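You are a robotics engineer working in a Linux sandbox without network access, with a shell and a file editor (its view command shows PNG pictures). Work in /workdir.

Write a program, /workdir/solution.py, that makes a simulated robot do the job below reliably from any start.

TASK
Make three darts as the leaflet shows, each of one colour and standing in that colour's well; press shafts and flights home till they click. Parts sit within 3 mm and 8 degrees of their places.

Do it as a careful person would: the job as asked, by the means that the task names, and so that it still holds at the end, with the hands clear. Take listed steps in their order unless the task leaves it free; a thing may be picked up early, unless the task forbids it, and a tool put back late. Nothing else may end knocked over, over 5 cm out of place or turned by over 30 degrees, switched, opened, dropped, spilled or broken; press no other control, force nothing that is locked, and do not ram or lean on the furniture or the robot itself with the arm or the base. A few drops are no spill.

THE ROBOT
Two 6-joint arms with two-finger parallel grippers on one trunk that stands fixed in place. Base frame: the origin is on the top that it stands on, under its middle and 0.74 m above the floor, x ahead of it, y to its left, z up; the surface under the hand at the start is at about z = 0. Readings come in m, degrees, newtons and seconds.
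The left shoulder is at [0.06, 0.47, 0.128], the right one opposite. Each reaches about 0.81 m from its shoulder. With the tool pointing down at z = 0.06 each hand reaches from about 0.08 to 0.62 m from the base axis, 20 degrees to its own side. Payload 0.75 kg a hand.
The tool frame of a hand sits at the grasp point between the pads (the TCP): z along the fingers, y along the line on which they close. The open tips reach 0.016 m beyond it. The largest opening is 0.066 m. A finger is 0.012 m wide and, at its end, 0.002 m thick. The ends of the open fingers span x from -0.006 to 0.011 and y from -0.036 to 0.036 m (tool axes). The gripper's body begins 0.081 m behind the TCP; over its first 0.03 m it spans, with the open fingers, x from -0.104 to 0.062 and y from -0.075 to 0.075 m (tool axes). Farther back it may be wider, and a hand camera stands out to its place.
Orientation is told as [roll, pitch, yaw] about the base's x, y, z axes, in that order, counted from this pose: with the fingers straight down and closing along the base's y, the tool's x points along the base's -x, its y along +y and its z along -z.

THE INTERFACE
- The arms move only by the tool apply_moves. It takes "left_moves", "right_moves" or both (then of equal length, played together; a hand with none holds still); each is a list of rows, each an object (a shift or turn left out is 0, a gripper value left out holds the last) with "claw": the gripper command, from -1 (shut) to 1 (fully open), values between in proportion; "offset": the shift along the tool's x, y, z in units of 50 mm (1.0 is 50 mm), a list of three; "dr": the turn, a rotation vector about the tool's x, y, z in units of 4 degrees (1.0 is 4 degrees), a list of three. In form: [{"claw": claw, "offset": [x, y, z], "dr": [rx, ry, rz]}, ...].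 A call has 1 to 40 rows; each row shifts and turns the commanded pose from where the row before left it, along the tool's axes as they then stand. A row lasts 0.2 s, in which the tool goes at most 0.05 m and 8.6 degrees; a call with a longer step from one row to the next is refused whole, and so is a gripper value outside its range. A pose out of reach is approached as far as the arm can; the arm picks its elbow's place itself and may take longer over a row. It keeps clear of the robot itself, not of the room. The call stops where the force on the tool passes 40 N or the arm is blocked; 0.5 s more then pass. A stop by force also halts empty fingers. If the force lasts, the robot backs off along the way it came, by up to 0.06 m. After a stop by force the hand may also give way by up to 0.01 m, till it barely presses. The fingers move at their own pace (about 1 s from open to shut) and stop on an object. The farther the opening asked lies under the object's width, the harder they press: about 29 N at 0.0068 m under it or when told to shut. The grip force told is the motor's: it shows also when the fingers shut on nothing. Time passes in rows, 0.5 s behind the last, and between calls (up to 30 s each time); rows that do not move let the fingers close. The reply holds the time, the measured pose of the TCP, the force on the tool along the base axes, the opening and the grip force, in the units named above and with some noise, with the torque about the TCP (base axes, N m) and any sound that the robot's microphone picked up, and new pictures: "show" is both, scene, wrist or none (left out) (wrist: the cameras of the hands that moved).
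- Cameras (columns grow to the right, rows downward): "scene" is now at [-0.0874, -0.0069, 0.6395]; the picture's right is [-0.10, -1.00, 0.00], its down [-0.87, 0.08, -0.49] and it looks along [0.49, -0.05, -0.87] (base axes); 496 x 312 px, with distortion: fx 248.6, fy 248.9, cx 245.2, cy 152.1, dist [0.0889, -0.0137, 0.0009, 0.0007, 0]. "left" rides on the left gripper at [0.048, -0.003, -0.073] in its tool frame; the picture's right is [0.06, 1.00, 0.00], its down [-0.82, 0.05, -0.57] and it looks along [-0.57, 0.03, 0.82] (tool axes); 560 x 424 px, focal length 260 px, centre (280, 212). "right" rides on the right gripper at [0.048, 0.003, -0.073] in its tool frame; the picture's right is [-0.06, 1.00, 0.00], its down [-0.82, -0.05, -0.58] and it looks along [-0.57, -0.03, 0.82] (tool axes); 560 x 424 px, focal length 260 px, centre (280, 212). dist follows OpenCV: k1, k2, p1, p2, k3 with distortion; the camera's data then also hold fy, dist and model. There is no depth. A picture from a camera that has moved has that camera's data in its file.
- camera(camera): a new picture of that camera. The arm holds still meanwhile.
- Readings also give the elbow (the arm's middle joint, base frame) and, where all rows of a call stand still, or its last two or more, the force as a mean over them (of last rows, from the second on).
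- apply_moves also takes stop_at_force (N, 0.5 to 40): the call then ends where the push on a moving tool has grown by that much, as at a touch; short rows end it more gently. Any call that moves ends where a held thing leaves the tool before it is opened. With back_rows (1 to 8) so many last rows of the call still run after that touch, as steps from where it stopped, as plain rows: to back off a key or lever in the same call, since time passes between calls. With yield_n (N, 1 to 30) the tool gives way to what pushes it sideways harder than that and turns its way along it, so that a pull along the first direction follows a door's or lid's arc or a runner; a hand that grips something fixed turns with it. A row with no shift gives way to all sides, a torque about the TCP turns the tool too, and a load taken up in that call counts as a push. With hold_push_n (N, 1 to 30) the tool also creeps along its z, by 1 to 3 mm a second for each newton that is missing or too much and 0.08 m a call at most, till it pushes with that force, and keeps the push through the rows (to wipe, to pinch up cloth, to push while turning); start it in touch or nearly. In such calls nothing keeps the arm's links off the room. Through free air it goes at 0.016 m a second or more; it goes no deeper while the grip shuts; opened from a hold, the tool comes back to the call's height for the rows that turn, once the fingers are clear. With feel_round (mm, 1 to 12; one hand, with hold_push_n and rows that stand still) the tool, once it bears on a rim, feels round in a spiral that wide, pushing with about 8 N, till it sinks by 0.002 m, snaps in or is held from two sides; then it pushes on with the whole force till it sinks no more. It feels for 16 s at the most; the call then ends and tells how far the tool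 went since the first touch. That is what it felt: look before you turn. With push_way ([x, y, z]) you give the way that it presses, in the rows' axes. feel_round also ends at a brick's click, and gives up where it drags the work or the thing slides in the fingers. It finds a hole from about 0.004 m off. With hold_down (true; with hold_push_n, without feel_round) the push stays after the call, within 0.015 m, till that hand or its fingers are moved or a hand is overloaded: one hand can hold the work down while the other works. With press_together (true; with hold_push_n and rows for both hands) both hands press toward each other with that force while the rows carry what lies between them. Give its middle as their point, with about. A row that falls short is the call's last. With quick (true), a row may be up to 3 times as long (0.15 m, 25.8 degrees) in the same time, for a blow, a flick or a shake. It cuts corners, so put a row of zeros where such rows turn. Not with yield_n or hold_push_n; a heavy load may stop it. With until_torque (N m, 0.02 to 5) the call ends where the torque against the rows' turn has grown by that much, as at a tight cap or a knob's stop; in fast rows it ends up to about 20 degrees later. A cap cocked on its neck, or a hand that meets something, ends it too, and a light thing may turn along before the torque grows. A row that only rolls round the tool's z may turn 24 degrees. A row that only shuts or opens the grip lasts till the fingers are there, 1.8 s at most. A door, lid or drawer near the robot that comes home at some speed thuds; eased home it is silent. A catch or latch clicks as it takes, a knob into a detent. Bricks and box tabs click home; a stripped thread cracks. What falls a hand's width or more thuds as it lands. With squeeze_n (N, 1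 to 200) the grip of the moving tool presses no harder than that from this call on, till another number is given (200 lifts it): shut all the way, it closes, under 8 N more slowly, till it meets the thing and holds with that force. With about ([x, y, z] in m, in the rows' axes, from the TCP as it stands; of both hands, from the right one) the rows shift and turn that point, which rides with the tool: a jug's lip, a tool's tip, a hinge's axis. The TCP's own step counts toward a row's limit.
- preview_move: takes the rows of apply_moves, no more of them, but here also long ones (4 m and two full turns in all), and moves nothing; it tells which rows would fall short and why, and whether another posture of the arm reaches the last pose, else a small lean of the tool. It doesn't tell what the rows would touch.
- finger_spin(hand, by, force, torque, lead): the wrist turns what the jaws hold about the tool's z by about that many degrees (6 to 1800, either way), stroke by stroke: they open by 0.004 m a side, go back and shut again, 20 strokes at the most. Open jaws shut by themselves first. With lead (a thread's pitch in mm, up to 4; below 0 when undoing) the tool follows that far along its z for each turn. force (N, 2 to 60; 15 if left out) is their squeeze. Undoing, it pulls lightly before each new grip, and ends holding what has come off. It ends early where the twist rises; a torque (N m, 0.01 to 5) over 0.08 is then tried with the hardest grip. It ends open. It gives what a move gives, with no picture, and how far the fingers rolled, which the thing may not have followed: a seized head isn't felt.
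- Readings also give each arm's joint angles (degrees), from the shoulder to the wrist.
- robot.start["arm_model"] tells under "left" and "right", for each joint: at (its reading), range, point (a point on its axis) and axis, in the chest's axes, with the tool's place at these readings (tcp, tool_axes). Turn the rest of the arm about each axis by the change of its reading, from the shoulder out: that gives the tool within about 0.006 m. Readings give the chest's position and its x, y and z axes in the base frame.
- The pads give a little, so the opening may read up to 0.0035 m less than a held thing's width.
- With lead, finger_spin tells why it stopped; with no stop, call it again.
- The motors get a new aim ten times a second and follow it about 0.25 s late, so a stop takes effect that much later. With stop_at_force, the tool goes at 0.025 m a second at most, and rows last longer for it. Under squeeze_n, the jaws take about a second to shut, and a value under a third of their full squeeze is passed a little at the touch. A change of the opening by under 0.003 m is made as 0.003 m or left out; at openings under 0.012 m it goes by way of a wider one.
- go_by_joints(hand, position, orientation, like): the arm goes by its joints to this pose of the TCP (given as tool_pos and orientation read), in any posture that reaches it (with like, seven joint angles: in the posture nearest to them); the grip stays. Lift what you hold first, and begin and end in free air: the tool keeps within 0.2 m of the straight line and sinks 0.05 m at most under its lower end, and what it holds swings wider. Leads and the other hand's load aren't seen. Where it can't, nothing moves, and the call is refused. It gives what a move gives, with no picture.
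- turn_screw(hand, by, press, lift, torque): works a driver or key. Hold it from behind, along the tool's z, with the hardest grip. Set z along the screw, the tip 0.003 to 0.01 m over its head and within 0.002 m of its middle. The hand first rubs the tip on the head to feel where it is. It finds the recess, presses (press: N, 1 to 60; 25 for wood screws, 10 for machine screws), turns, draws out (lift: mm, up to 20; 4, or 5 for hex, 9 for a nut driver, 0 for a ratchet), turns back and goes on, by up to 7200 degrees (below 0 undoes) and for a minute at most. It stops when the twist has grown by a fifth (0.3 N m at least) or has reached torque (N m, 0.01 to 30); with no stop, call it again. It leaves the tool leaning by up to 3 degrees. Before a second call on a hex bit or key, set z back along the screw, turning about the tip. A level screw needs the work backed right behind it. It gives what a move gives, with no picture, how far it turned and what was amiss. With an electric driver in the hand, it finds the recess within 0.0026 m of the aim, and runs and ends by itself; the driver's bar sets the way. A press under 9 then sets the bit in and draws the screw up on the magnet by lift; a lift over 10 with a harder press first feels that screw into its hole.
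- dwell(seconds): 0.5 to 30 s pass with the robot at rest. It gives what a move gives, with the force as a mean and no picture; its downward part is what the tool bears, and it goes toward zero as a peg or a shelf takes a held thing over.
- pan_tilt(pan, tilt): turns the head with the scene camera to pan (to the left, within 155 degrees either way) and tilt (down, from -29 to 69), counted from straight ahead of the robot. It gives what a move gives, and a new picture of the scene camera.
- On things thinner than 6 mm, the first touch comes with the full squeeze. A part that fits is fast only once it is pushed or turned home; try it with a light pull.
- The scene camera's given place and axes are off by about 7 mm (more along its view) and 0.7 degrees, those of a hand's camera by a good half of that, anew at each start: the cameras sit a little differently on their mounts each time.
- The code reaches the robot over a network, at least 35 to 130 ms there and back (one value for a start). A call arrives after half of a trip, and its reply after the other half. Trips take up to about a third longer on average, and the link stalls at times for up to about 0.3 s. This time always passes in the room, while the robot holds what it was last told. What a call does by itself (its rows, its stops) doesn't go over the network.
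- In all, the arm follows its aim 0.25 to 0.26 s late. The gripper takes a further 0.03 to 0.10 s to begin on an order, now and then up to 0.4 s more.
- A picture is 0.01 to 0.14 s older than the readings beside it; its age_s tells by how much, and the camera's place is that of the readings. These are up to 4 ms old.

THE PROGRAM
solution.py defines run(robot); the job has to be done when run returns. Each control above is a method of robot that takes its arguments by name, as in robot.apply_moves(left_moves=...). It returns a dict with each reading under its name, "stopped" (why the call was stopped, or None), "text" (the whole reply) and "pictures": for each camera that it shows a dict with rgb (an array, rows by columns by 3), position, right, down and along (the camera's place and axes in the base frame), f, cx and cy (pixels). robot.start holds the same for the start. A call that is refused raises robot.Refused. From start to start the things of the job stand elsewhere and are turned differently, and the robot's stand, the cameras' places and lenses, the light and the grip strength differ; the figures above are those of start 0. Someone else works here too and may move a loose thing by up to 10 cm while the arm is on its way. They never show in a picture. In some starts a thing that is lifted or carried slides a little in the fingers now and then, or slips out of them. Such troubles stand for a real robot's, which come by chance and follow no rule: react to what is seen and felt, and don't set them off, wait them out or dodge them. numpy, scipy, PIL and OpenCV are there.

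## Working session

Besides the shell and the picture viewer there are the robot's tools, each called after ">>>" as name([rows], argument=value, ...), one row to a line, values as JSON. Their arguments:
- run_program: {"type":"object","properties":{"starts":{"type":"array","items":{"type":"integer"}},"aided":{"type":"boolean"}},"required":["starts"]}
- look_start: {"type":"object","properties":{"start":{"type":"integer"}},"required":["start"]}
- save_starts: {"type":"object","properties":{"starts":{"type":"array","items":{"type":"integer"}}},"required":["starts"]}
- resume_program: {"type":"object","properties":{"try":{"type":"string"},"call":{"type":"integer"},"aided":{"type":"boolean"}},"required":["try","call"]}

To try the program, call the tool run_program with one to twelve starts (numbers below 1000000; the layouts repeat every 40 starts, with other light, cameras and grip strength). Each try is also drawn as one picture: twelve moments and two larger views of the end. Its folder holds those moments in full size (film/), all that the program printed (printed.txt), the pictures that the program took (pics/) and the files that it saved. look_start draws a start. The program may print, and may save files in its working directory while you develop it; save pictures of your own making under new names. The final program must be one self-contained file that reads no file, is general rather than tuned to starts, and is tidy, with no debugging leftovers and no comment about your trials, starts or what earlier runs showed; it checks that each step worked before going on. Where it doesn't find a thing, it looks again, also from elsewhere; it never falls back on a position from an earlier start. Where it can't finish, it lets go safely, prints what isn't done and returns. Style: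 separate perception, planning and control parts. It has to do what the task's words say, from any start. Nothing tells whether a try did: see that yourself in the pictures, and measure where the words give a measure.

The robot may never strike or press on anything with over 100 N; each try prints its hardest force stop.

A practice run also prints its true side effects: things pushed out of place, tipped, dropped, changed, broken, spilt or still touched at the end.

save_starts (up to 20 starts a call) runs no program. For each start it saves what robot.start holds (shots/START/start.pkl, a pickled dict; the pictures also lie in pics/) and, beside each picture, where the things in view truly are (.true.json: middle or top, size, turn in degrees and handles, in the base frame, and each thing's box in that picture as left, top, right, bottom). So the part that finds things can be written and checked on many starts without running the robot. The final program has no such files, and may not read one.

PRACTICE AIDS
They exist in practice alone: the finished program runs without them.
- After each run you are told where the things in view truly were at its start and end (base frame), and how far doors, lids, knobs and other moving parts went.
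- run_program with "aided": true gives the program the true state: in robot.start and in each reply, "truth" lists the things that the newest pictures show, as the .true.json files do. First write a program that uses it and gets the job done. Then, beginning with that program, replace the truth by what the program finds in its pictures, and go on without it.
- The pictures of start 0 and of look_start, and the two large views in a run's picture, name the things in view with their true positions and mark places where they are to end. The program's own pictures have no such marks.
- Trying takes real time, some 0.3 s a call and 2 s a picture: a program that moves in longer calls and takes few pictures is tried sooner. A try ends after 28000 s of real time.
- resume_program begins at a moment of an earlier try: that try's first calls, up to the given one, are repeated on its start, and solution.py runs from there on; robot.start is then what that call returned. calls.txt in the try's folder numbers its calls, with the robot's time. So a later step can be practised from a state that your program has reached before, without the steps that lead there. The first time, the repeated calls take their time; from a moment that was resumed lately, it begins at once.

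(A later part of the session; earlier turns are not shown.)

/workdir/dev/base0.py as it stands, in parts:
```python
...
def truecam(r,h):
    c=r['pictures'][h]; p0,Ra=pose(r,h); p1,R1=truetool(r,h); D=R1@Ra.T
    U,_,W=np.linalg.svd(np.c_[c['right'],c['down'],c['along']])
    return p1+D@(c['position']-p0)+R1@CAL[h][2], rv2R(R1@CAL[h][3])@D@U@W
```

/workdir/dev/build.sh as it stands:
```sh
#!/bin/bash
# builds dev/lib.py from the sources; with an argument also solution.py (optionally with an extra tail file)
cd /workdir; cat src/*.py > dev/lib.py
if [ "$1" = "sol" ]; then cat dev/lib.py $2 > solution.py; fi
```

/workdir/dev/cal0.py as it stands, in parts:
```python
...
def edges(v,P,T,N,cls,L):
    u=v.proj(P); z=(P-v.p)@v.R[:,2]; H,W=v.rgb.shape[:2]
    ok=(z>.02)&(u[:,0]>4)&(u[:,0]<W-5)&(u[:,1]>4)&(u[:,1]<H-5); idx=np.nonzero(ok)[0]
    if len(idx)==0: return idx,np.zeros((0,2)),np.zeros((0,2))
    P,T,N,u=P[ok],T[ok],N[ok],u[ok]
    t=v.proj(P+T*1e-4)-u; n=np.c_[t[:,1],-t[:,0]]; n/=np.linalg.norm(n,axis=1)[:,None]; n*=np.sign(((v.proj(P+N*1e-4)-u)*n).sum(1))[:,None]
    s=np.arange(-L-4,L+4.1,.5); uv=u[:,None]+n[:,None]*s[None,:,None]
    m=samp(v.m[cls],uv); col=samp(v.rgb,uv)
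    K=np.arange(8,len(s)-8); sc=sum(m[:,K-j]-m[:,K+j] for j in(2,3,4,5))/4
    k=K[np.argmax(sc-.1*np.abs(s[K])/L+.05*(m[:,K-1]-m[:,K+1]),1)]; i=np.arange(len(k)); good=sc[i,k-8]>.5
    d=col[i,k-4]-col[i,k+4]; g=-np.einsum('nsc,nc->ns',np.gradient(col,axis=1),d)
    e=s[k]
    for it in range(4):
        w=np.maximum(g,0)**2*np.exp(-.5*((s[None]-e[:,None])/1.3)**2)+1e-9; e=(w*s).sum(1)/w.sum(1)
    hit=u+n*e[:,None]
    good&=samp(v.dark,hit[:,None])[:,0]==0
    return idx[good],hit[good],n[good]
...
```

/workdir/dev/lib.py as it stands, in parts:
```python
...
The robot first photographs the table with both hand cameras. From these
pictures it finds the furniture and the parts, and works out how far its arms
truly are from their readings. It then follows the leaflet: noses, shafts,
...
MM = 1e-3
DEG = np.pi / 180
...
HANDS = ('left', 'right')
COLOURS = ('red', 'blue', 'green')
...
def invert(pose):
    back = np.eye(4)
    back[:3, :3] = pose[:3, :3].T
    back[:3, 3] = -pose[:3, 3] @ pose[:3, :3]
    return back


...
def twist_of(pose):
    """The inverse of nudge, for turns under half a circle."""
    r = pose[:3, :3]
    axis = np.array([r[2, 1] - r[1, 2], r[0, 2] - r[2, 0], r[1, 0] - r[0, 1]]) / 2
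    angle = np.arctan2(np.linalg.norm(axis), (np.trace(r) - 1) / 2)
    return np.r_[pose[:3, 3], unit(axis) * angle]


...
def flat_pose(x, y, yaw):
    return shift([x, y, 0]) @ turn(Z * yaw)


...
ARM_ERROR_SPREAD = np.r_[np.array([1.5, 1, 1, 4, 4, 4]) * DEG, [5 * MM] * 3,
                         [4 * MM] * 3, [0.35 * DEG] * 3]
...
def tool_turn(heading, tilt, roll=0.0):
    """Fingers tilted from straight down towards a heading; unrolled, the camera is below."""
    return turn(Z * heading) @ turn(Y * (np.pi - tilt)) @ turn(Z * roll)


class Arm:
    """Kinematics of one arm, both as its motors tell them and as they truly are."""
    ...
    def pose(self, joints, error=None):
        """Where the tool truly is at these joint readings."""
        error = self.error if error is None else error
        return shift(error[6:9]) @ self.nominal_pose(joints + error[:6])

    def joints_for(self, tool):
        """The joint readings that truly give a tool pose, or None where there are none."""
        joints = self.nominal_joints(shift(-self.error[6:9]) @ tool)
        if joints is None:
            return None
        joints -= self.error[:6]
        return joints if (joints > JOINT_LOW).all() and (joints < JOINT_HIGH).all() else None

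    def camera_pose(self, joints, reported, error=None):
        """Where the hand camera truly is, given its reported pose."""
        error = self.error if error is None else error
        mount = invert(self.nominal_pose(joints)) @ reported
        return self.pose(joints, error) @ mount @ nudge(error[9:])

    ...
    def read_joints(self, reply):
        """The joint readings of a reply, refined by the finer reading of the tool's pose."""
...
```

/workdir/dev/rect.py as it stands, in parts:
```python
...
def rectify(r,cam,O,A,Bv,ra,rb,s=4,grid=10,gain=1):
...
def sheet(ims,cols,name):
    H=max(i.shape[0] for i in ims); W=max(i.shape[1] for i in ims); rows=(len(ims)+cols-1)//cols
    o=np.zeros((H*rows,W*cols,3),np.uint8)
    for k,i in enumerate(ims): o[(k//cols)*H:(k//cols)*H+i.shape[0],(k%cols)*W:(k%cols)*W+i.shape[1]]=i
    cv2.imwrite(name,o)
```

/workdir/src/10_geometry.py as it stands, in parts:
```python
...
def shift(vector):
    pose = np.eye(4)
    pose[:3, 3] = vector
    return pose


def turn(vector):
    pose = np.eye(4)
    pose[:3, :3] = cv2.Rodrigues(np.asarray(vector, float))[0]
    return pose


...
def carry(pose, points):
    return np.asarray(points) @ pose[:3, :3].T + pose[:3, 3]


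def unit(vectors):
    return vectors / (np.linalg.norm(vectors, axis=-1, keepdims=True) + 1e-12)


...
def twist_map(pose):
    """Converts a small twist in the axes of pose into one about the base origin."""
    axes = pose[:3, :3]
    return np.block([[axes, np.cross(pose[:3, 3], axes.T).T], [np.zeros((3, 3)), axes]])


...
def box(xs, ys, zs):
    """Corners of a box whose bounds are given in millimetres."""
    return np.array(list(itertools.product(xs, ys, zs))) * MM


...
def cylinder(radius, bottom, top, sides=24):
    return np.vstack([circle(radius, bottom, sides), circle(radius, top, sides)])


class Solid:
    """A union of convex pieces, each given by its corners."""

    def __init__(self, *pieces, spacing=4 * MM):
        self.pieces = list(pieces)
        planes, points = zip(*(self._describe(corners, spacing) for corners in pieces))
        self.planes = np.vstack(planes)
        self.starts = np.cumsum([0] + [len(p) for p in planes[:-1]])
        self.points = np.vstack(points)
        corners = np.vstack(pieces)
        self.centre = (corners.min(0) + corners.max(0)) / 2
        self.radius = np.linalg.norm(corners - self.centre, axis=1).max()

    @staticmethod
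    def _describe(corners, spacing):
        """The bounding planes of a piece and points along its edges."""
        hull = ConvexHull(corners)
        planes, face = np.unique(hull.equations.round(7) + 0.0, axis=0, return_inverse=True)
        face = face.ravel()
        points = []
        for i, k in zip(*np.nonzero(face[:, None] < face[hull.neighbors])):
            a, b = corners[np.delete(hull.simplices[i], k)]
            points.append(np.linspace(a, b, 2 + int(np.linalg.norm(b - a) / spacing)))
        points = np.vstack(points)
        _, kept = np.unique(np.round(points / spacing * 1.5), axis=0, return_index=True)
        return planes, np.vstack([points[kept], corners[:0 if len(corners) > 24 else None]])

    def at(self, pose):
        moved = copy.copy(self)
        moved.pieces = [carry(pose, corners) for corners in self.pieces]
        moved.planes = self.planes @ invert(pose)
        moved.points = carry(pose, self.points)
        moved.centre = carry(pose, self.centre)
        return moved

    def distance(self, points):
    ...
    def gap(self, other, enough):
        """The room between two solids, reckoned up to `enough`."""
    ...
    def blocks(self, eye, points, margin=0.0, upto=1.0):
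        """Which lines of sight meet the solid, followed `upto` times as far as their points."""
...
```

View /workdir/tmp/a.png

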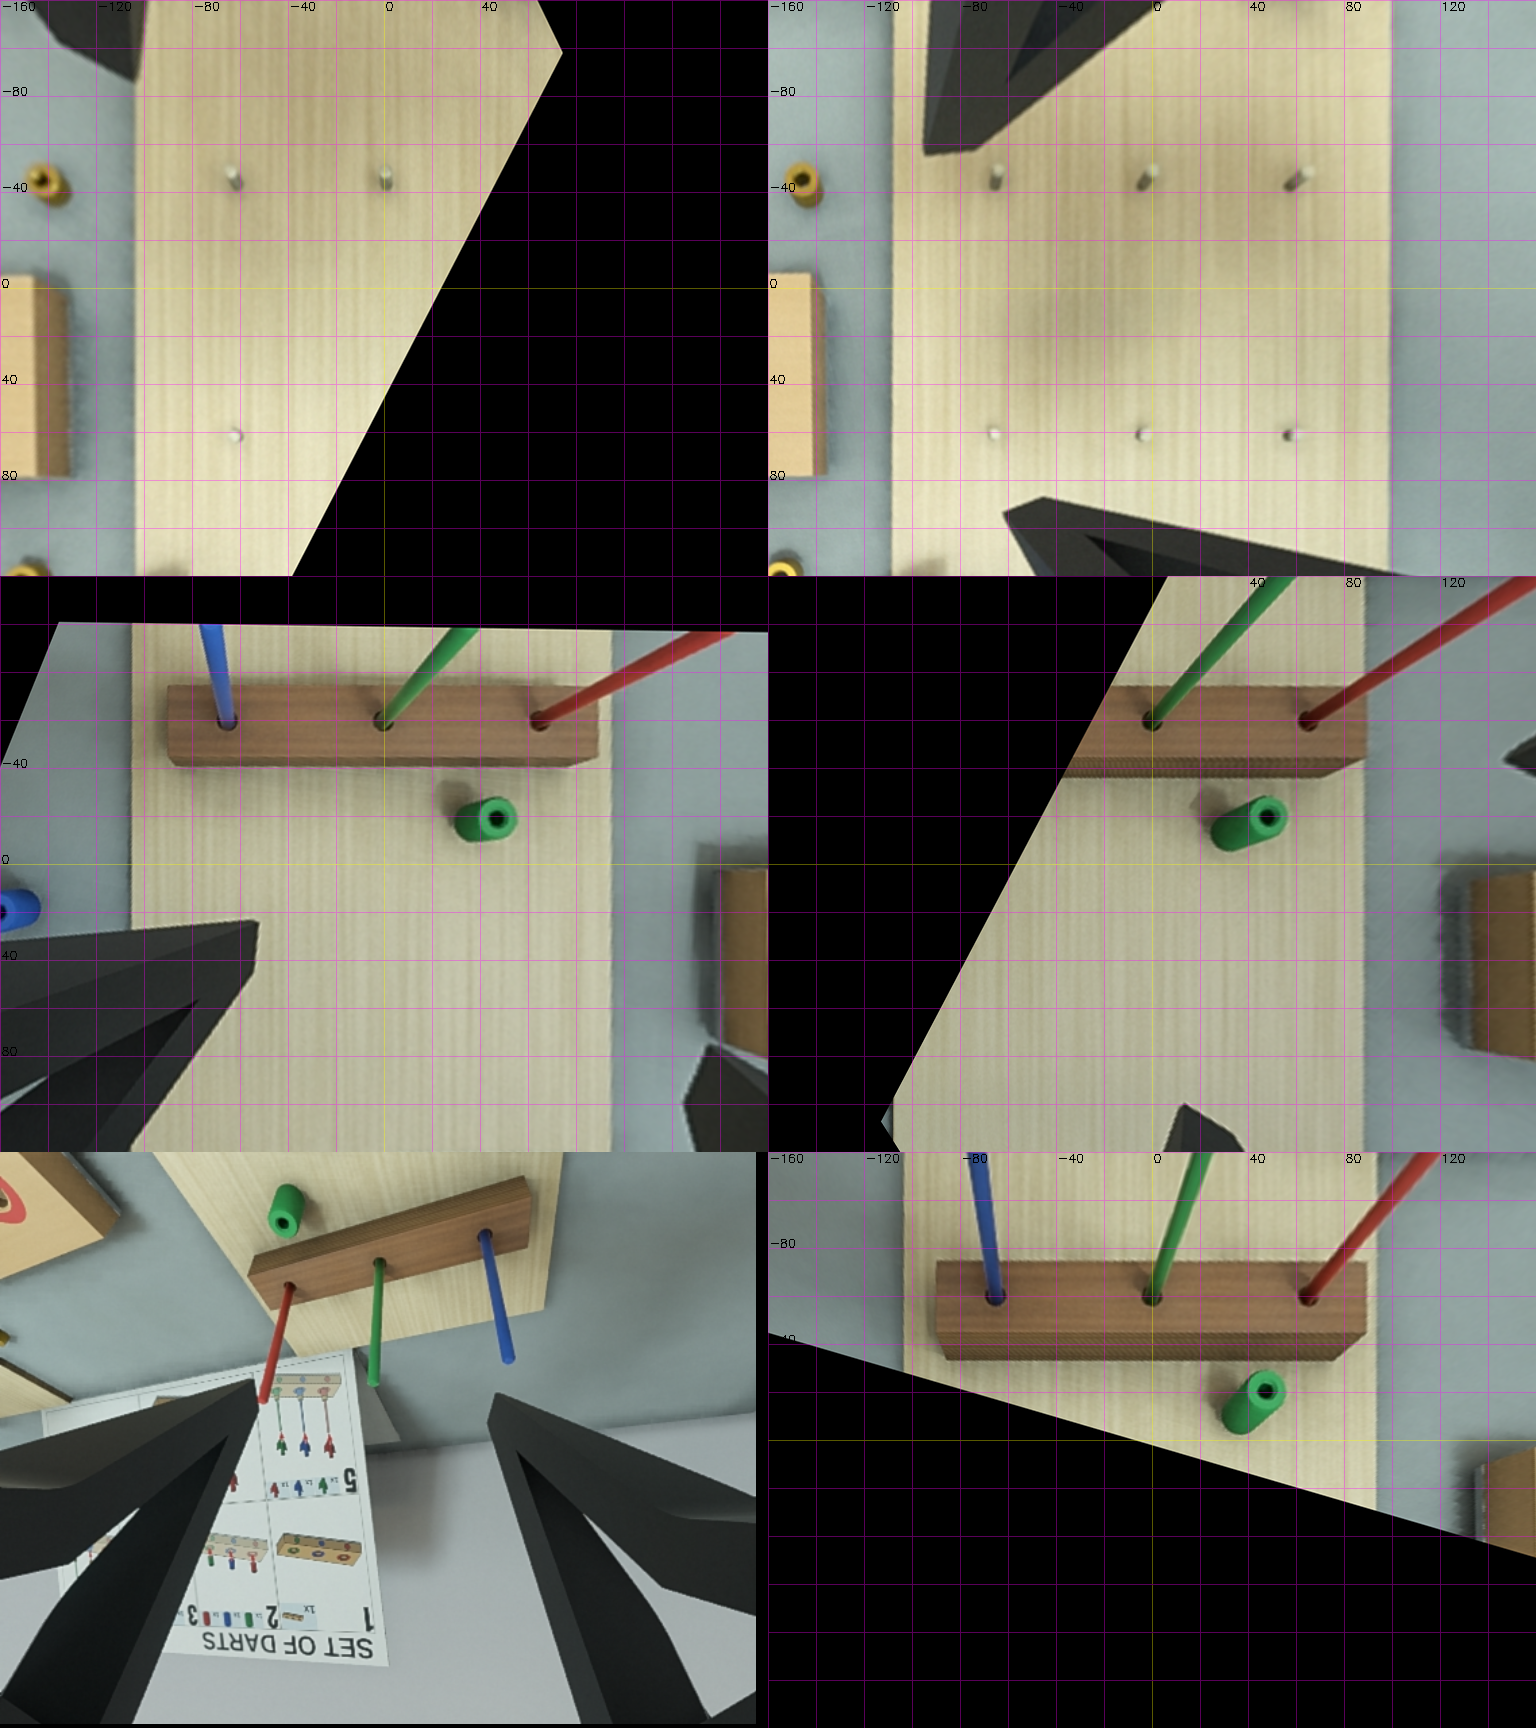

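```bash
cd /workdir; cat > tmp/show.py <<'E'
import sys; sys.path.insert(0,'/workdir/dev')
from rect import *
log=pickle.load(open('runs/006_start1/log.pkl','rb'))
L2_={r['tag']:r for r in pickle.load(open('runs/010_start1/log.pkl','rb'))}
X,Y,Z=np.eye(3)
def best(P,h,n=2):
    sc=[]
    for r in log:
        if r['h']!=h: continue
        p,R=truecam(r,h); d=(P-p)@R; uv=d[:,:2]/d[:,2:]*259.6
        vis=(d[:,2]>0)&(abs(uv[:,0])<275)&(abs(uv[:,1])<208)&((uv[:,1]<-40)|(abs(uv[:,0])<100))
        sc.append((vis.mean()-.5*np.linalg.norm(P.mean(0)-p),r))
    sc.sort(key=lambda s:-s[0]); return [s[1] for s in sc[:n]]
ims=[]
C=np.array([.4695,-.028,0]);U=np.array([.193,0,.265]);U/=np.linalg.norm(U);P=C+np.array([U*x+Y*y for x in(0,.1,.2,.3) for y in(-.2,-.1,0,.1,.2)])
for h in('left','right'):
  for r in best(P,h,1): ims.append(rectify(r,h,C,-Y,-U,(-240,240),(-360,40),1.5,20)); print(truecam(r,h)[0])
ims.append(rectify(L2_['rack'],'left',C,-Y,-U,(-240,240),(-360,40),1.5,20))
ims.append(rectify(L2_['well2'],'right',C,-Y,-U,(-240,240),(-360,40),1.5,20))
for t in ('flight2','nose2'):
    p,R=truecam(L2_[t],'right'); v=p*[1,1,0];v/=np.linalg.norm(v)
    ims.append(rectify(L2_[t],'right',np.zeros(3),np.cross(Z,v),-Z,(-160,160),(-200,60),2.2,20)); print(p)
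sheet(ims,2,'tmp/a.png')
E
python tmp/show.py
```

```text
[0.213  0.0326 0.3047]
[ 0.1602 -0.2486  0.193 ]
[ 0.2023 -0.2869  0.1203]
[ 0.2218 -0.2231  0.1047]
```

View /workdir/tmp/a.png

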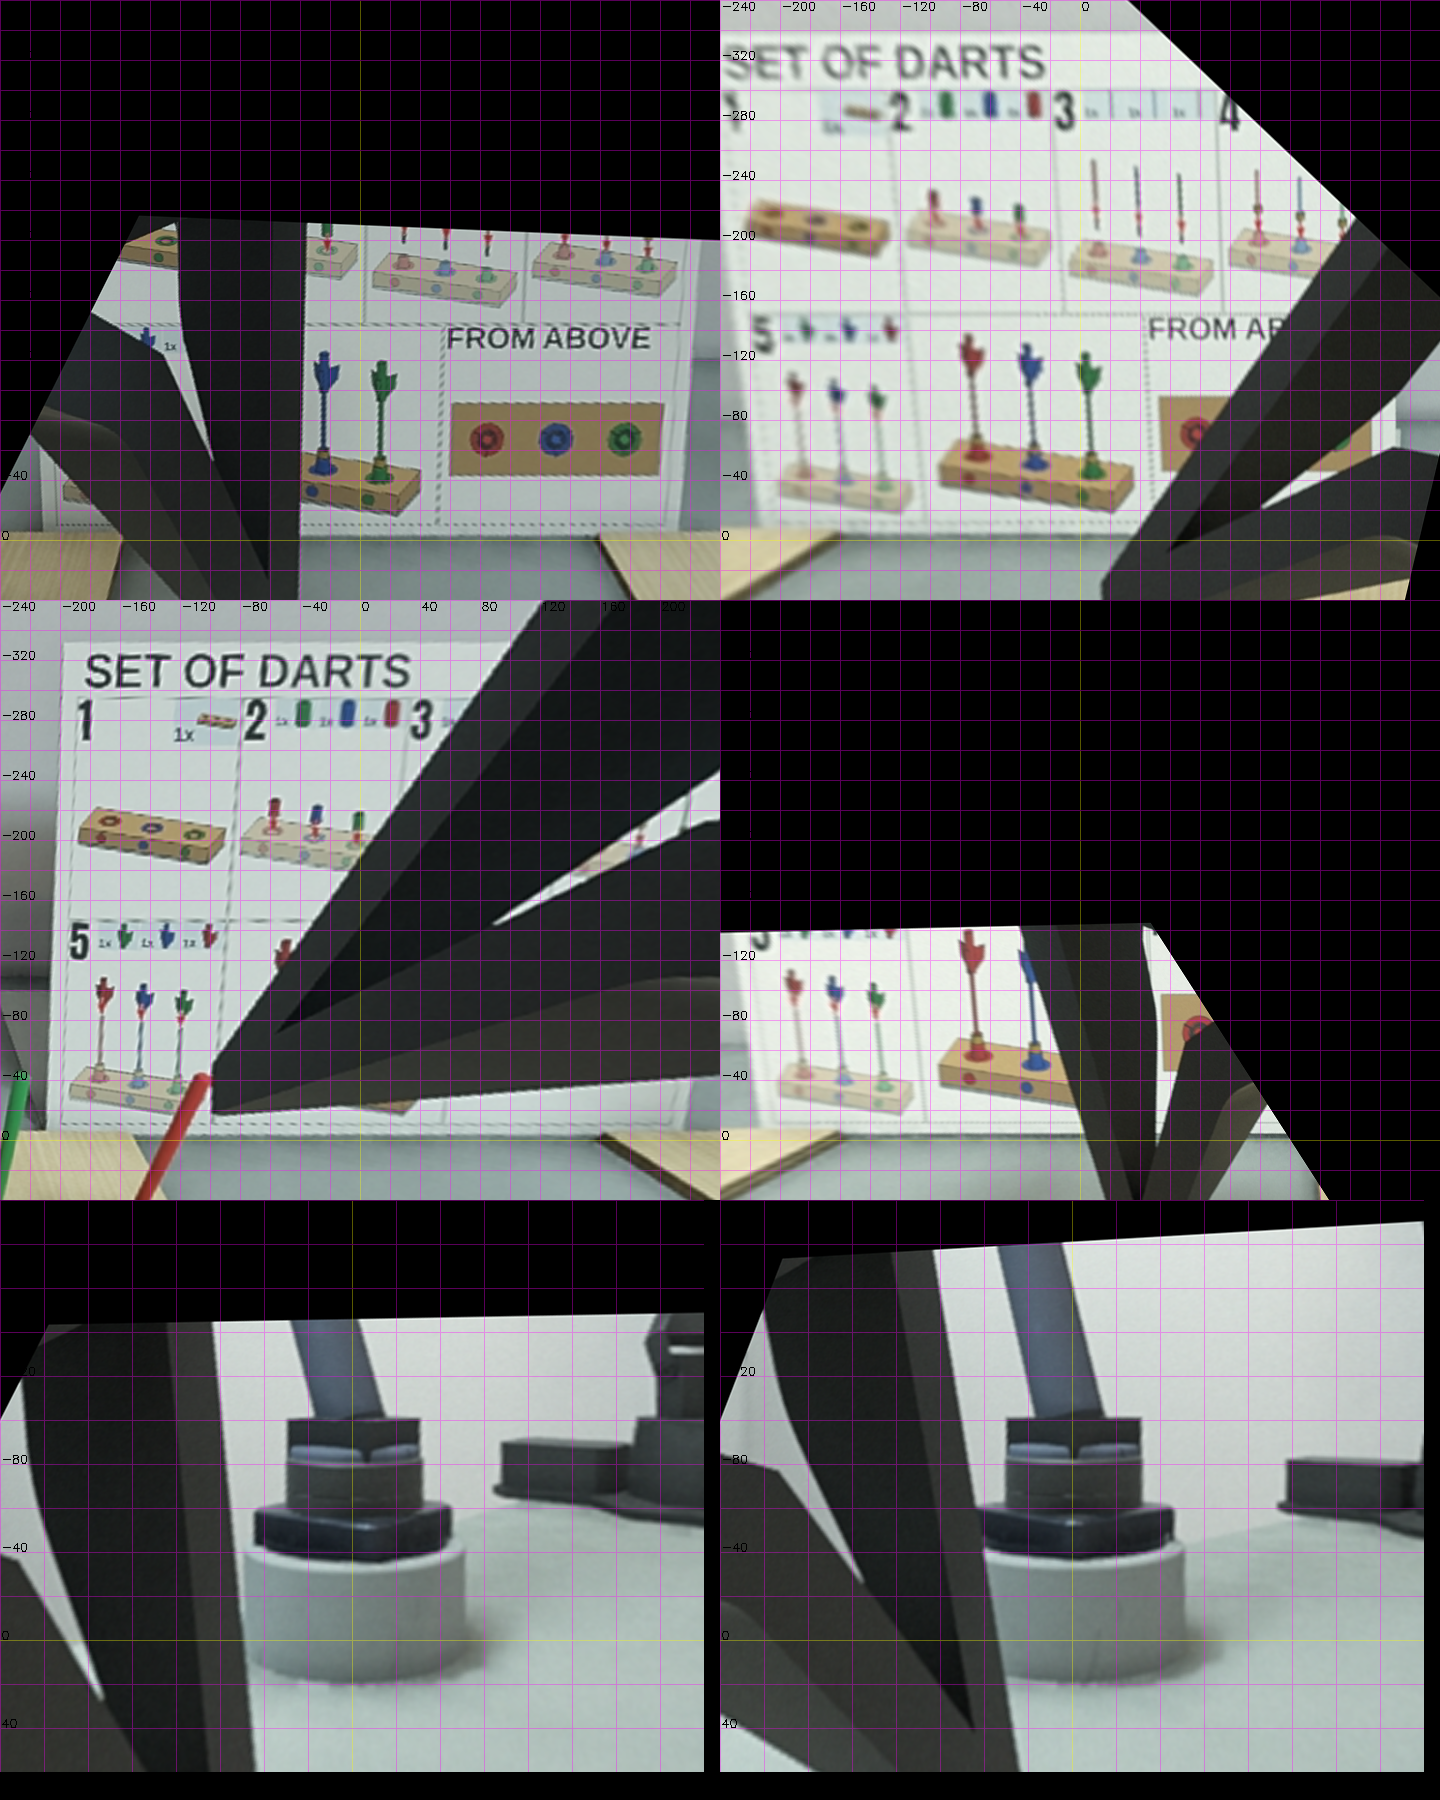

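```bash
cd /workdir; cat > dev/truth.py <<'E'
import json,glob,numpy as np
def layout(s):
    out={};col=[]
    for f in sorted(glob.glob('/workdir/shots/%d/pics/*.true.json'%(s%40))):
        d=json.load(open(f)); d=d if isinstance(d,list) else d.get('things',d)
        for t in d:
            if 'collar' in t['name']:
                if not any(np.allclose(t['centre'],c['centre'],atol=2e-3) for c in col): col.append(t)
            else: out[t['name']]=t
    out['collars']=col
    return out
E
cat > tmp/t.py <<'E'
import sys; sys.path.insert(0,'/workdir/dev')
from lib import *
from truth import layout
np.set_printoptions(precision=3,suppress=True,linewidth=200)
A=[]
for s in range(40):
    L=layout(s); P={n:flat_pose(*L[n]['centre'][:2],(L[n]['yaw']+90)*DEG) for n in('dart stand','shaft board','flight board','dart leaflet')}
    B=invert(P['shaft board'])
    A.append(np.r_[twist_of(P['shaft board'])[[0,1,5]],*[twist_of(B@P[n])[[0,1,5]] for n in('flight board','dart leaflet','dart stand')],len(L['collars'])])
A=np.array(A);print(A.min(0),A.max(0),A.std(0),sep='\n')
print([n for n in L])
E
python tmp/t.py
```

```text
[ 0.293  0.216 -0.052 -0.004 -0.532  0.     0.244 -0.268  0.    -0.085 -0.281 -0.332  0.   ]
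[ 0.336  0.261  0.052  0.005 -0.531  0.017  0.249 -0.263  0.017 -0.008 -0.246  0.157  3.   ]
[0.011 0.01  0.022 0.003 0.    0.006 0.001 0.001 0.006 0.017 0.01  0.119 0.741]
['dart stand', 'red dart nose', 'blue dart nose', 'green dart nose', 'red dart shaft', 'red dart flight', 'blue dart shaft', 'blue dart flight', 'green dart shaft', 'green dart flight', 'shaft board', 'dart leaflet', 'flight board', 'collars']
```

```bash
cd /workdir; python - <<'E'
import re
s=open('src/10_geometry.py').read()
a=s.index('class Solid:'); b=s.index('    def at(self, pose):')
s=s[:a]+'''class Solid:
    """A union of convex pieces, each given by its corners.

    It is kept as bounding planes and as points along the edges. Each point
    knows the two planes that meet there and the length of edge it stands for.
    """

    def __init__(self, *pieces, spacing=4 * MM):
        planes, points, faces, lengths, self.starts = [], [], [], [], []
        for corners in pieces:
            hull = ConvexHull(corners)
            own, face = np.unique(hull.equations.round(6) + 0.0, axis=0, return_inverse=True)
            face = face.ravel() + len(planes)
            self.starts.append(len(planes))
            planes.extend(own)
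            for i, k in zip(*np.nonzero(face[:, None] < face[hull.neighbors])):
                a, b = corners[np.delete(hull.simplices[i], k)]
                length = np.linalg.norm(b - a)
                count = int(length / spacing) + 1
                points.extend(a + np.outer(np.arange(count) + 0.5, b - a) / count)
                faces += [(face[i], face[hull.neighbors[i, k]])] * count
                lengths += [length / count] * count
        self.planes, self.faces, self.lengths = map(np.array, (planes, faces, lengths))
        self.points = np.vstack([points, *pieces])
        self.centre = (self.points.min(0) + self.points.max(0)) / 2
        self.radius = np.linalg.norm(self.points - self.centre, axis=1).max()

'''+s[b:]
s=s.replace("        moved.pieces = [carry(pose, corners) for corners in self.pieces]\n","")
s=s.rstrip()+'''

    def contour(self, eye):
        """Points where lines of sight graze the pieces, with outward normals and edge vectors."""
        facing = self.planes @ np.r_[eye, 1] > 0
        kept = np.nonzero(facing[self.faces[:, 0]] != facing[self.faces[:, 1]])[0]
        first, second = self.planes[self.faces[kept].T, :3]
        along = unit(np.cross(first, second))
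        outward = unit(np.cross(along, self.points[kept] - eye))
        outward *= np.sign((outward * (first + second)).sum(1, keepdims=True))
        return self.points[kept], outward, along * self.lengths[kept, None]


'''
open('src/10_geometry.py','w').write(s)
E
cat > src/30_things.py <<'E'
# =============================================================================
# The things of the job
# =============================================================================

STAND_TOP, BOARD_TOP, RACK_TOP = 32 * MM, 8.5 * MM, 33 * MM
WELL_FLOOR, RACK_FLOOR = 22 * MM, 11 * MM
WELL_PLACES = dict(zip(COLOURS, np.outer([75, 0, -75], Y) * MM))
RACK_HOLES = box((60,), (-65, 0, 65), (0,)) + Z * RACK_FLOOR
RING_RADIUS, RING_INNER_RADIUS = 17.7 * MM, 11.35 * MM

STAND = Solid(box((-40, 40), (-115, 115), (0, STAND_TOP / MM)))
RING = Solid(cylinder(RING_RADIUS, STAND_TOP - 0.05 * MM, STAND_TOP, sides=36))
RING_HOLE = Solid(cylinder(RING_INNER_RADIUS, STAND_TOP - 0.05 * MM, STAND_TOP, sides=36))
BOARD_SIZE = np.array([300, 220]) * MM
BOARD = Solid(box((-150, 150), (-110, 110), (0, BOARD_TOP / MM)), spacing=6 * MM)
RACK = Solid(box((45, 75), (-90, 90), (0, RACK_TOP / MM)))
PINS = Solid(*(cylinder(2.8 * MM, 0, 21 * MM, sides=6) + place
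               for place in box((48, -61), (-65, 0, 65), (0,))))
# The leaflet leans back from the line that joins the far ends of the boards.
LEAFLET = Solid(np.vstack([box((149, 344), (-213, 213), (0,)),
                           box((320, 344), (-213, 213), (266,))]), spacing=8 * MM)
MAST = Solid(cylinder(55 * MM, 0, 0.11, sides=12), cylinder(45 * MM, 0, 0.7, sides=8),
             spacing=10 * MM)


@dataclass(frozen=True)
class Kind:
    """The shape of a kind of part, and how it rests and is held."""
    name: str
    radius: float
    length: float
    solid: Solid
    lying: tuple                # poses in which it lies along x on a level top


def round_kind(name, radius, length):
    lying = shift([-length / 2, 0, radius]) @ turn(Y * 90 * DEG)
    return Kind(name, radius, length, Solid(cylinder(radius, 0, length), spacing=2 * MM), (lying,))


def flight_kind():
    radius, length = 5.65 * MM, 52 * MM
    profile = ((5, 2), (17.3, 14), (19.6, 32), (5, 32))
    fin = np.array([(r, y, z) for r, z in profile for y in (-0.6, 0.6)]) * MM
    fins = [carry(turn(Z * k * 120 * DEG), fin) for k in range(3)]
    on_two_fins = shift([-length / 2, 0, 9.7 * MM]) @ turn(Y * 86 * DEG) @ turn(Z * np.pi)
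    on_one_fin = shift([-length / 2, 0, 16 * MM]) @ turn(Y * 84 * DEG)
    return Kind('flight', radius, length, Solid(cylinder(radius, 0, length), *fins, spacing=2 * MM),
                (on_two_fins, on_one_fin))


NOSE = round_kind('nose', 8.7 * MM, 28 * MM)
SHAFT = round_kind('shaft', 3 * MM, 120 * MM)
COLLAR = round_kind('collar', 7.25 * MM, 11 * MM)
FLIGHT = flight_kind()


E
cat > src/40_pictures.py <<'E'
# =============================================================================
# Perception: pictures and edges
# =============================================================================

def above(value, limit, width):
    """A soft test that goes from 0 to 1 as the value passes the limit."""
    return np.clip(0.5 + (value - limit) / width, 0, 1)


def likeness(colour, rgb):
    """How much each pixel looks like a material, from 0 to 1."""
    red, green, blue = np.moveaxis(np.log(rgb.astype(np.float32) + 6), -1, 0)
    if colour == 'red':
        return above(red - green, 0.45, 0.2) * above(blue - green, -0.3, 0.1)
    if colour == 'green':
        return above(green - red, 0.28, 0.2) * above(green - blue, 0.12, 0.1)
    if colour == 'blue':
        return above(blue - red, 0.4, 0.2) * above(blue - green, 0.18, 0.1)
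    if colour == 'brass':
        return above(green - blue, 0.5, 0.2) * above(green - red, -0.3, 0.1)
    return above(red - blue, 0.1, 0.1) * above(green - red, -0.4, 0.1)      # wood


class View:
    """A hand camera's picture, with the state of both arms when it was taken."""

    def __init__(self, reply, hand, arms):
        picture = reply['pictures'][hand]
        self.hand = hand
        self.image = cv2.GaussianBlur(np.ascontiguousarray(picture['rgb']), (0, 0), 0.7)
        self.size = np.array(self.image.shape[1::-1])
        self.focal = picture['f']
        self.middle = np.array([picture['cx'], picture['cy']]) - 0.5
        left, _, right = np.linalg.svd(np.c_[picture['right'], picture['down'], picture['along']])
        self.reported = shift(picture['position'])
        self.reported[:3, :3] = left @ right
        self.joints = {h: arms[h].read_joints(reply) for h in HANDS}
        self.openings = {h: reply[h + '_opening'] for h in HANDS}
        self.place(arms)

    def place(self, arms):
        """Works out where the camera and the hands were, by the arms' calibration."""
        self.pose = arms[self.hand].camera_pose(self.joints[self.hand], self.reported)
        self.eye = self.pose[:3, 3]
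        self.tools = {h: arms[h].pose(self.joints[h]) for h in HANDS}
        self.hands = []
        for h in HANDS:
            solids = arms[h].solids(self.joints[h], self.openings[h])
            self.hands += solids[:2] if h == self.hand else solids

    def project(self, points):
        """Pixels and depths of points."""
        local = (points - self.eye) @ self.pose[:3, :3]
        depth = np.maximum(local[..., 2], 1e-4)
        return self.middle + self.focal * local[..., :2] / depth[..., None], depth

    def frames(self, pixels, border=3):
        return ((pixels > border) & (pixels < self.size - 1 - border)).all(-1)

    def at_height(self, pixel, height):
        """The point at some height that a pixel looks at."""
        ray = self.pose[:3, :3] @ np.r_[(pixel - self.middle) / self.focal, 1]
        return self.eye + ray * (height - self.eye[2]) / min(ray[2], -1e-3)

    def sample(self, pixels):
        """Colours at a two-dimensional array of pixels."""
        return cv2.remap(self.image, pixels.astype(np.float32), None, cv2.INTER_LINEAR,
                         borderMode=cv2.BORDER_REPLICATE)

    def blobs(self, colour, least=12):
        """The patches of one colour, each as an array of pixels."""
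        mask = (likeness(colour, self.image) > 0.5) & (self.image.max(2) > 35)
        _, labels, stats, _ = cv2.connectedComponentsWithStats(mask.astype(np.uint8))
        return [np.argwhere(labels[y:y + h, x:x + w] == i)[:, ::-1] + (x, y)
                for i, (x, y, w, h, area) in enumerate(stats) if i and area >= least]

    def motion_rows(self, points, normals):
        """How many pixels the points move along picture normals for a twist about the origin."""
        pixels, depth = self.project(points)
        slant = -((pixels - self.middle) * normals).sum(1) / self.focal
        gradient = np.c_[normals, slant] @ self.pose[:3, :3].T * (self.focal / depth)[:, None]
        return np.c_[gradient, np.cross(points, gradient)]


@dataclass
class Edges:
    """The outline of a model in one view, set against the edges found there."""
    normals: np.ndarray         # in the picture, away from the coloured side
    rows: np.ndarray            # see View.motion_rows
    weights: np.ndarray
    offsets: np.ndarray         # pixels from the outline to the edge
    found: np.ndarray


def visible_outline(view, solid, hiders=(), alike=(), floor=-1.0):
    """Points of a solid's outline above `floor` that should show as edges, with normals and weights.

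    `hiders` matter where they stand in front, things of like colour also behind.
    """
    points, outward, along = solid.contour(view.eye)
    pixels, depth = view.project(points)
    kept = view.frames(pixels) & (depth > 0.03) & (points[:, 2] > floor)
    beside = points + outward * (2 * depth / view.focal)[:, None]
    tests = [(other, points, 2 * MM, 1.0) for other in view.hands]
    tests += [(other, points, 0.3 * MM, 1.0) for other in hiders]
    tests += [(other, beside, 0.0, 9.0) for other in (solid, *alike)]
    for other, targets, margin, upto in tests:
        if kept.any():
            kept[kept] = ~other.blocks(view.eye, targets[kept], margin, upto)
    spans = np.linalg.norm(view.project(points[kept] + along[kept])[0] - pixels[kept], axis=1)
    return points[kept], unit(outward[kept] @ view.pose[:3, :2]), np.minimum(spans / 3, 1)


def edge_offsets(view, pixels, normals, colour, reach):
    """Searches along each normal for the place where a colour ends."""
    steps = np.arange(-reach - 4, reach + 4.1, 0.5)
    rgb = view.sample(pixels[:, None] + normals[:, None] * steps[:, None]).astype(np.float32)
    like = likeness(colour, rgb)
    inner = np.arange(8, len(steps) - 8)
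    contrast = sum(like[:, inner - k] - like[:, inner + k] for k in (2, 3, 4, 5)) / 4
    sharpness = like[:, inner - 1] - like[:, inner + 1]
    best = np.argmax(contrast + 0.05 * sharpness - 0.1 * np.abs(steps[inner]) / reach, axis=1)
    line = np.arange(len(best))
    change = rgb[line, inner[best] + 4] - rgb[line, inner[best] - 4]
    slope = np.maximum(np.einsum('nsc,nc->ns', np.gradient(rgb, axis=1), change), 0)
    offsets = steps[inner[best]]
    for _ in range(4):
        weights = slope ** 2 * np.exp(-0.3 * (steps - offsets[:, None]) ** 2) + 1e-9
        offsets = weights @ steps / weights.sum(1)
    return offsets, contrast[line, best] > 0.45


def find_edges(view, solid, colour, reach, hollow=False, **hidden):
    """Edges near a solid's outline, or None if it is out of sight. A hollow has the colour outside."""
    points, normals, weights = visible_outline(view, solid, **hidden)
    if weights.sum() < 1:
        return None
    normals = -normals if hollow else normals
    offsets, found = edge_offsets(view, view.project(points)[0], normals, colour, reach)
    return Edges(normals, view.motion_rows(points, normals), weights, offsets, found)


def robust_step(rows, offsets, weights, state, spread, tolerance):
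    """The change of a state that best explains measured offsets, and its covariance.

    Beforehand the state is expected at zero within `spread`. Offsets that stay
    unexplained by more than `tolerance` count less and less.
    """
    scaled, step = rows * spread, np.zeros(len(state))
    for widening in (4, 2, 1.4, 1, 1, 1):
        misses = (offsets - scaled @ step) / (tolerance * widening)
        trust = weights / tolerance ** 2 / (1 + misses ** 2)
        information = scaled.T @ (scaled * trust[:, None]) + np.eye(len(state))
        step = np.linalg.solve(information, scaled.T @ (offsets * trust) - state / spread)
    return step * spread, np.linalg.inv(information) * np.outer(spread, spread)


E
dev/build.sh
cat > dev/design.py <<'E'
import sys; sys.path.insert(0,'/workdir/dev')
from lib import *
import pickle
np.set_printoptions(precision=3,suppress=True,linewidth=200)
log=pickle.load(open('/workdir/runs/010_start1/log.pkl','rb'))
arms={h:Arm(h) for h in HANDS}
v=View(log[-1],'left',arms); mount=invert(v.tools['left'])@v.reported
arm=arms['left']; rng=np.random.default_rng(int(sys.argv[1]))
stand=flat_pose(.27,0,0); boards=[flat_pose(.315,.265,0),flat_pose(.315,-.265,0)]
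leaf=LEAFLET.at(flat_pose(.29,0,0))
marks=[(0,STAND.at(stand),.006)]+[(0,r.at(stand@shift(p)),-1) for p in WELL_PLACES.values() for r in(RING,RING_HOLE)]+[(1+i,BOARD.at(b),.008) for i,b in enumerate(boards)]
G=np.array([[x,y,.012] for x in np.arange(.08,.58,.025) for y in np.arange(-.02,.56,.025) if x<.47 or y>.2])
C=[]
while len(C)<1500:
    spec=(round(rng.uniform(.16,.42),2),round(rng.uniform(.10,.42),2),round(rng.uniform(.19,.24),2),round(rng.uniform(-18,18))*10,round(rng.uniform(0,4.4))*10,round(rng.uniform(-18,18))*10)
    T=shift(spec[:3])@tool_turn(*np.radians(spec[3:])); q=arm.joints_for(T)
    if q is None or q[2]<45*DEG or abs(q[3])>100*DEG or abs(q[5])>130*DEG or not 30*DEG<q[4]<110*DEG: continue
    S=arm.solids(q,.066)
    if min(s.points[:,2].min() for s in S)<.165 or min(s.points[:,1].min() for s in S)<.05 or max(s.points[:,1].max() for s in S[:4])>.52 or min(s.gap(o,.05) for s in S for o in(leaf,MAST))<.05: continue
    v.joints['left']=q; v.reported=T@mount; v.place(arms); v.hands=v.hands[:2]
    B=invert(v.pose); Jc=np.array([twist_of(arm.camera_pose(q,v.reported,e*1e-6)@B)/1e-6 for e in np.eye(15)]).T
    I=np.zeros((24,24))
    for k,s,fl in marks:
        P,n,w=visible_outline(v,s,floor=fl)
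        if len(P)==0: continue
        R=v.motion_rows(P,n); A=np.zeros((len(P),24)); A[:,:15]=-R@Jc; A[:,15+3*k:18+3*k]=R[:,[0,1,5]]
        I+=A.T@(A*w[:,None])/.5**2
    # per-view noise floor
    N=np.zeros((24,6)); N[:15]=np.linalg.pinv(Jc)@twist_map(T)@np.diag([.15e-3]*3+[.05*DEG]*3)
    I=I-I@N@np.linalg.inv(np.eye(6)+N.T@I@N)@N.T@I
    def seen(P):
        px,d=v.project(P); ok=v.frames(px,12)&(d>.03)
        for f in v.hands: ok&=~f.blocks(v.eye,P,.004)
        return ok
    cov=seen(G)*np.clip(1.5-np.linalg.norm(G-v.eye,axis=1)/.5,0,1)
    rings=np.mean([seen(np.array([[.27+dx+ex,y+dy,.032] for y in(-.09,-.04,0,.04,.09) for ex in(-.015,.015)])).all() for dx in(-.03,0,.03) for dy in(-.03,0,.03)])
    C.append((spec,q,I,cov,rings))
W=[]
for i in range(200):
    p=[rng.uniform(.15,.45),rng.uniform(0,.4),.02] if i%2 else [rng.uniform(.24,.3),rng.uniform(-.08,.08),rng.uniform(.04,.18)]
    T=shift(p)@tool_turn(rng.uniform(-3,3),rng.uniform(0,.8),rng.choice([0,np.pi])); q=arm.joints_for(T)
    if q is not None: W.append(np.array([(arm.pose(q,e*1e-6)[:3,3]-T[:3,3])/1e-6 for e in np.eye(15)]).T)
Wm=np.zeros((24,24)); Wm[:15,:15]=sum(w.T@w for w in W)/len(W)
P0=np.diag(1/np.r_[ARM_ERROR_SPREAD,[.1]*9]**2)
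def rel(I):
    Cv=np.linalg.inv(I+P0); return Cv
# error relative to the furniture: fix the stand's pose
P0[15:18,15:18]=np.eye(3)*1e12
def cost(ids,show=False):
    I=sum(C[i][2] for i in ids); e=np.sqrt((np.linalg.inv(I+P0)*Wm).sum())*1000
    c=sum(C[i][3] for i in ids); miss=np.mean(np.maximum(0,2.2-c)**2); r=sum(C[i][4] for i in ids)
    if show: print('err mm',e,'miss',miss,'min cover',np.percentile(c,[0,2,10,50]),'rings',r)
    return e+miss*2+max(0,4.5-r)*.2
n=9; ids=list(rng.choice(len(C),n))
for it in range(4):
    for k in range(n):
        ids[k]=min(range(len(C)),key=lambda i:cost(ids[:k]+[i]+ids[k+1:]))
    cost(ids,True)
def d(a,b):
    return max(np.abs(a-b)[3:].max()/DEG/40,np.linalg.norm(arm.pose(a)[:3,3]-arm.pose(b)[:3,3])/.22,np.linalg.norm(twist_of(invert(arm.pose(a))@arm.pose(b))[3:])/DEG/40)
q0=arm.joints_for(shift([.3,.2,.26])@tool_turn(0,0))
D=np.array([[d(C[i][1],C[j][1]) for j in ids] for i in ids]); D0=[d(q0,C[i][1]) for i in ids]
best=min(itertools.permutations(range(n)),key=lambda p:D0[p[0]]+sum(D[a,b] for a,b in zip(p,p[1:])))
print(D0[best[0]]+sum(D[a,b] for a,b in zip(best,best[1:])))
for k in best: print(C[ids[k]][0],np.degrees(C[ids[k]][1]).round(),C[ids[k]][4])
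E
(python dev/design.py 1 > tmp/d1.txt 2>&1 &) ; OMP_NUM_THREADS=1 python dev/design.py 2; sleep 5; cat tmp/d1.txt
```

```text
err mm 0.34372850981884956 miss 0.060452543610595974 min cover [1.113 1.364 1.745 3.126] rings 5.0
err mm 0.3408611105840629 miss 0.0454154332943452 min cover [0.775 1.428 1.799 2.983] rings 4.666666666666666
err mm 0.3408611105840629 miss 0.0454154332943452 min cover [0.775 1.428 1.799 2.983] rings 4.666666666666666
err mm 0.3408611105840629 miss 0.0454154332943452 min cover [0.775 1.428 1.799 2.983] rings 4.666666666666666
10.947832823046395
(0.2, 0.13, 0.22, 170, 10, 140) [-63.   5.  85.  -8.  95. -94.] 0.0
(0.17, 0.34, 0.22, 130, 20, 110) [-50. -23. 117.   0. 106. -70.] 0.0
(0.19, 0.21, 0.22, -160, 40, -120) [-41.  -4. 106. -35.  99.  -0.] 1.0
(0.29, 0.41, 0.24, 110, 10, -170) [-21. -19. 108.   8.  98.  60.] 1.0
(0.41, 0.41, 0.22, 100, 30, -170) [-23.   8.  86.  25. 102.  68.] 0.0
(0.28, 0.3, 0.24, 70, 40, -170) [-59.  -3. 101.  32. 108.  64.] 0.0
(0.22, 0.34, 0.22, 0, 40, 100) [-76. -44. 136.  39.  79.  19.] 1.0
(0.24, 0.28, 0.23, -60, 40, 20) [-34. -43. 134. -20.  54.  53.] 0.6666666666666666
(0.4, 0.19, 0.21, -140, 40, -30) [-24.  25.  67. -37. 104.  82.] 1.0
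err mm 0.39377442497432025 miss 0.06094220456210167 min cover [0.823 1.309 1.831 2.868] rings 4.222222222222222
err mm 0.36867787565396576 miss 0.03118905694787652 min cover [0.874 1.565 1.931 2.758] rings 4.555555555555555
err mm 0.35082900416292107 miss 0.04001617537941923 min cover [0.874 1.51  1.875 2.596] rings 4.555555555555555
err mm 0.35082900416292107 miss 0.04001617537941923 min cover [0.874 1.51  1.875 2.596] rings 4.555555555555555
14.110768698438527
(0.19, 0.12, 0.23, -100, 20, -130) [-63.  -8. 101. -12.  71. -91.] 0.5555555555555556
(0.36, 0.35, 0.22, -30, 40, -130) [ -16.  -30.  129.  -13.   43. -110.] 0.0
(0.38, 0.3, 0.23, -130, 40, 130) [ -10.   10.   86.  -35.  104. -113.] 0.0
(0.18, 0.29, 0.21, 110, 30, 110) [-61.  -8. 107.   5. 110. -60.] 0.0
(0.19, 0.17, 0.22, -40, 30, 40) [-77. -22. 119.  20.  60.  -4.] 1.0
(0.28, 0.35, 0.21, 80, 40, 170) [-51.  -7. 110.  30. 104.  39.] 0.0
(0.23, 0.36, 0.22, 10, 10, 100) [-40. -35. 123.   8.  85.  49.] 1.0
(0.32, 0.25, 0.21, -120, 40, -20) [-19.  -2. 105. -39.  87.  87.] 1.0
(0.17, 0.35, 0.23, -70, 40, 50) [  1. -60. 140. -37.  86. 119.] 1.0
```

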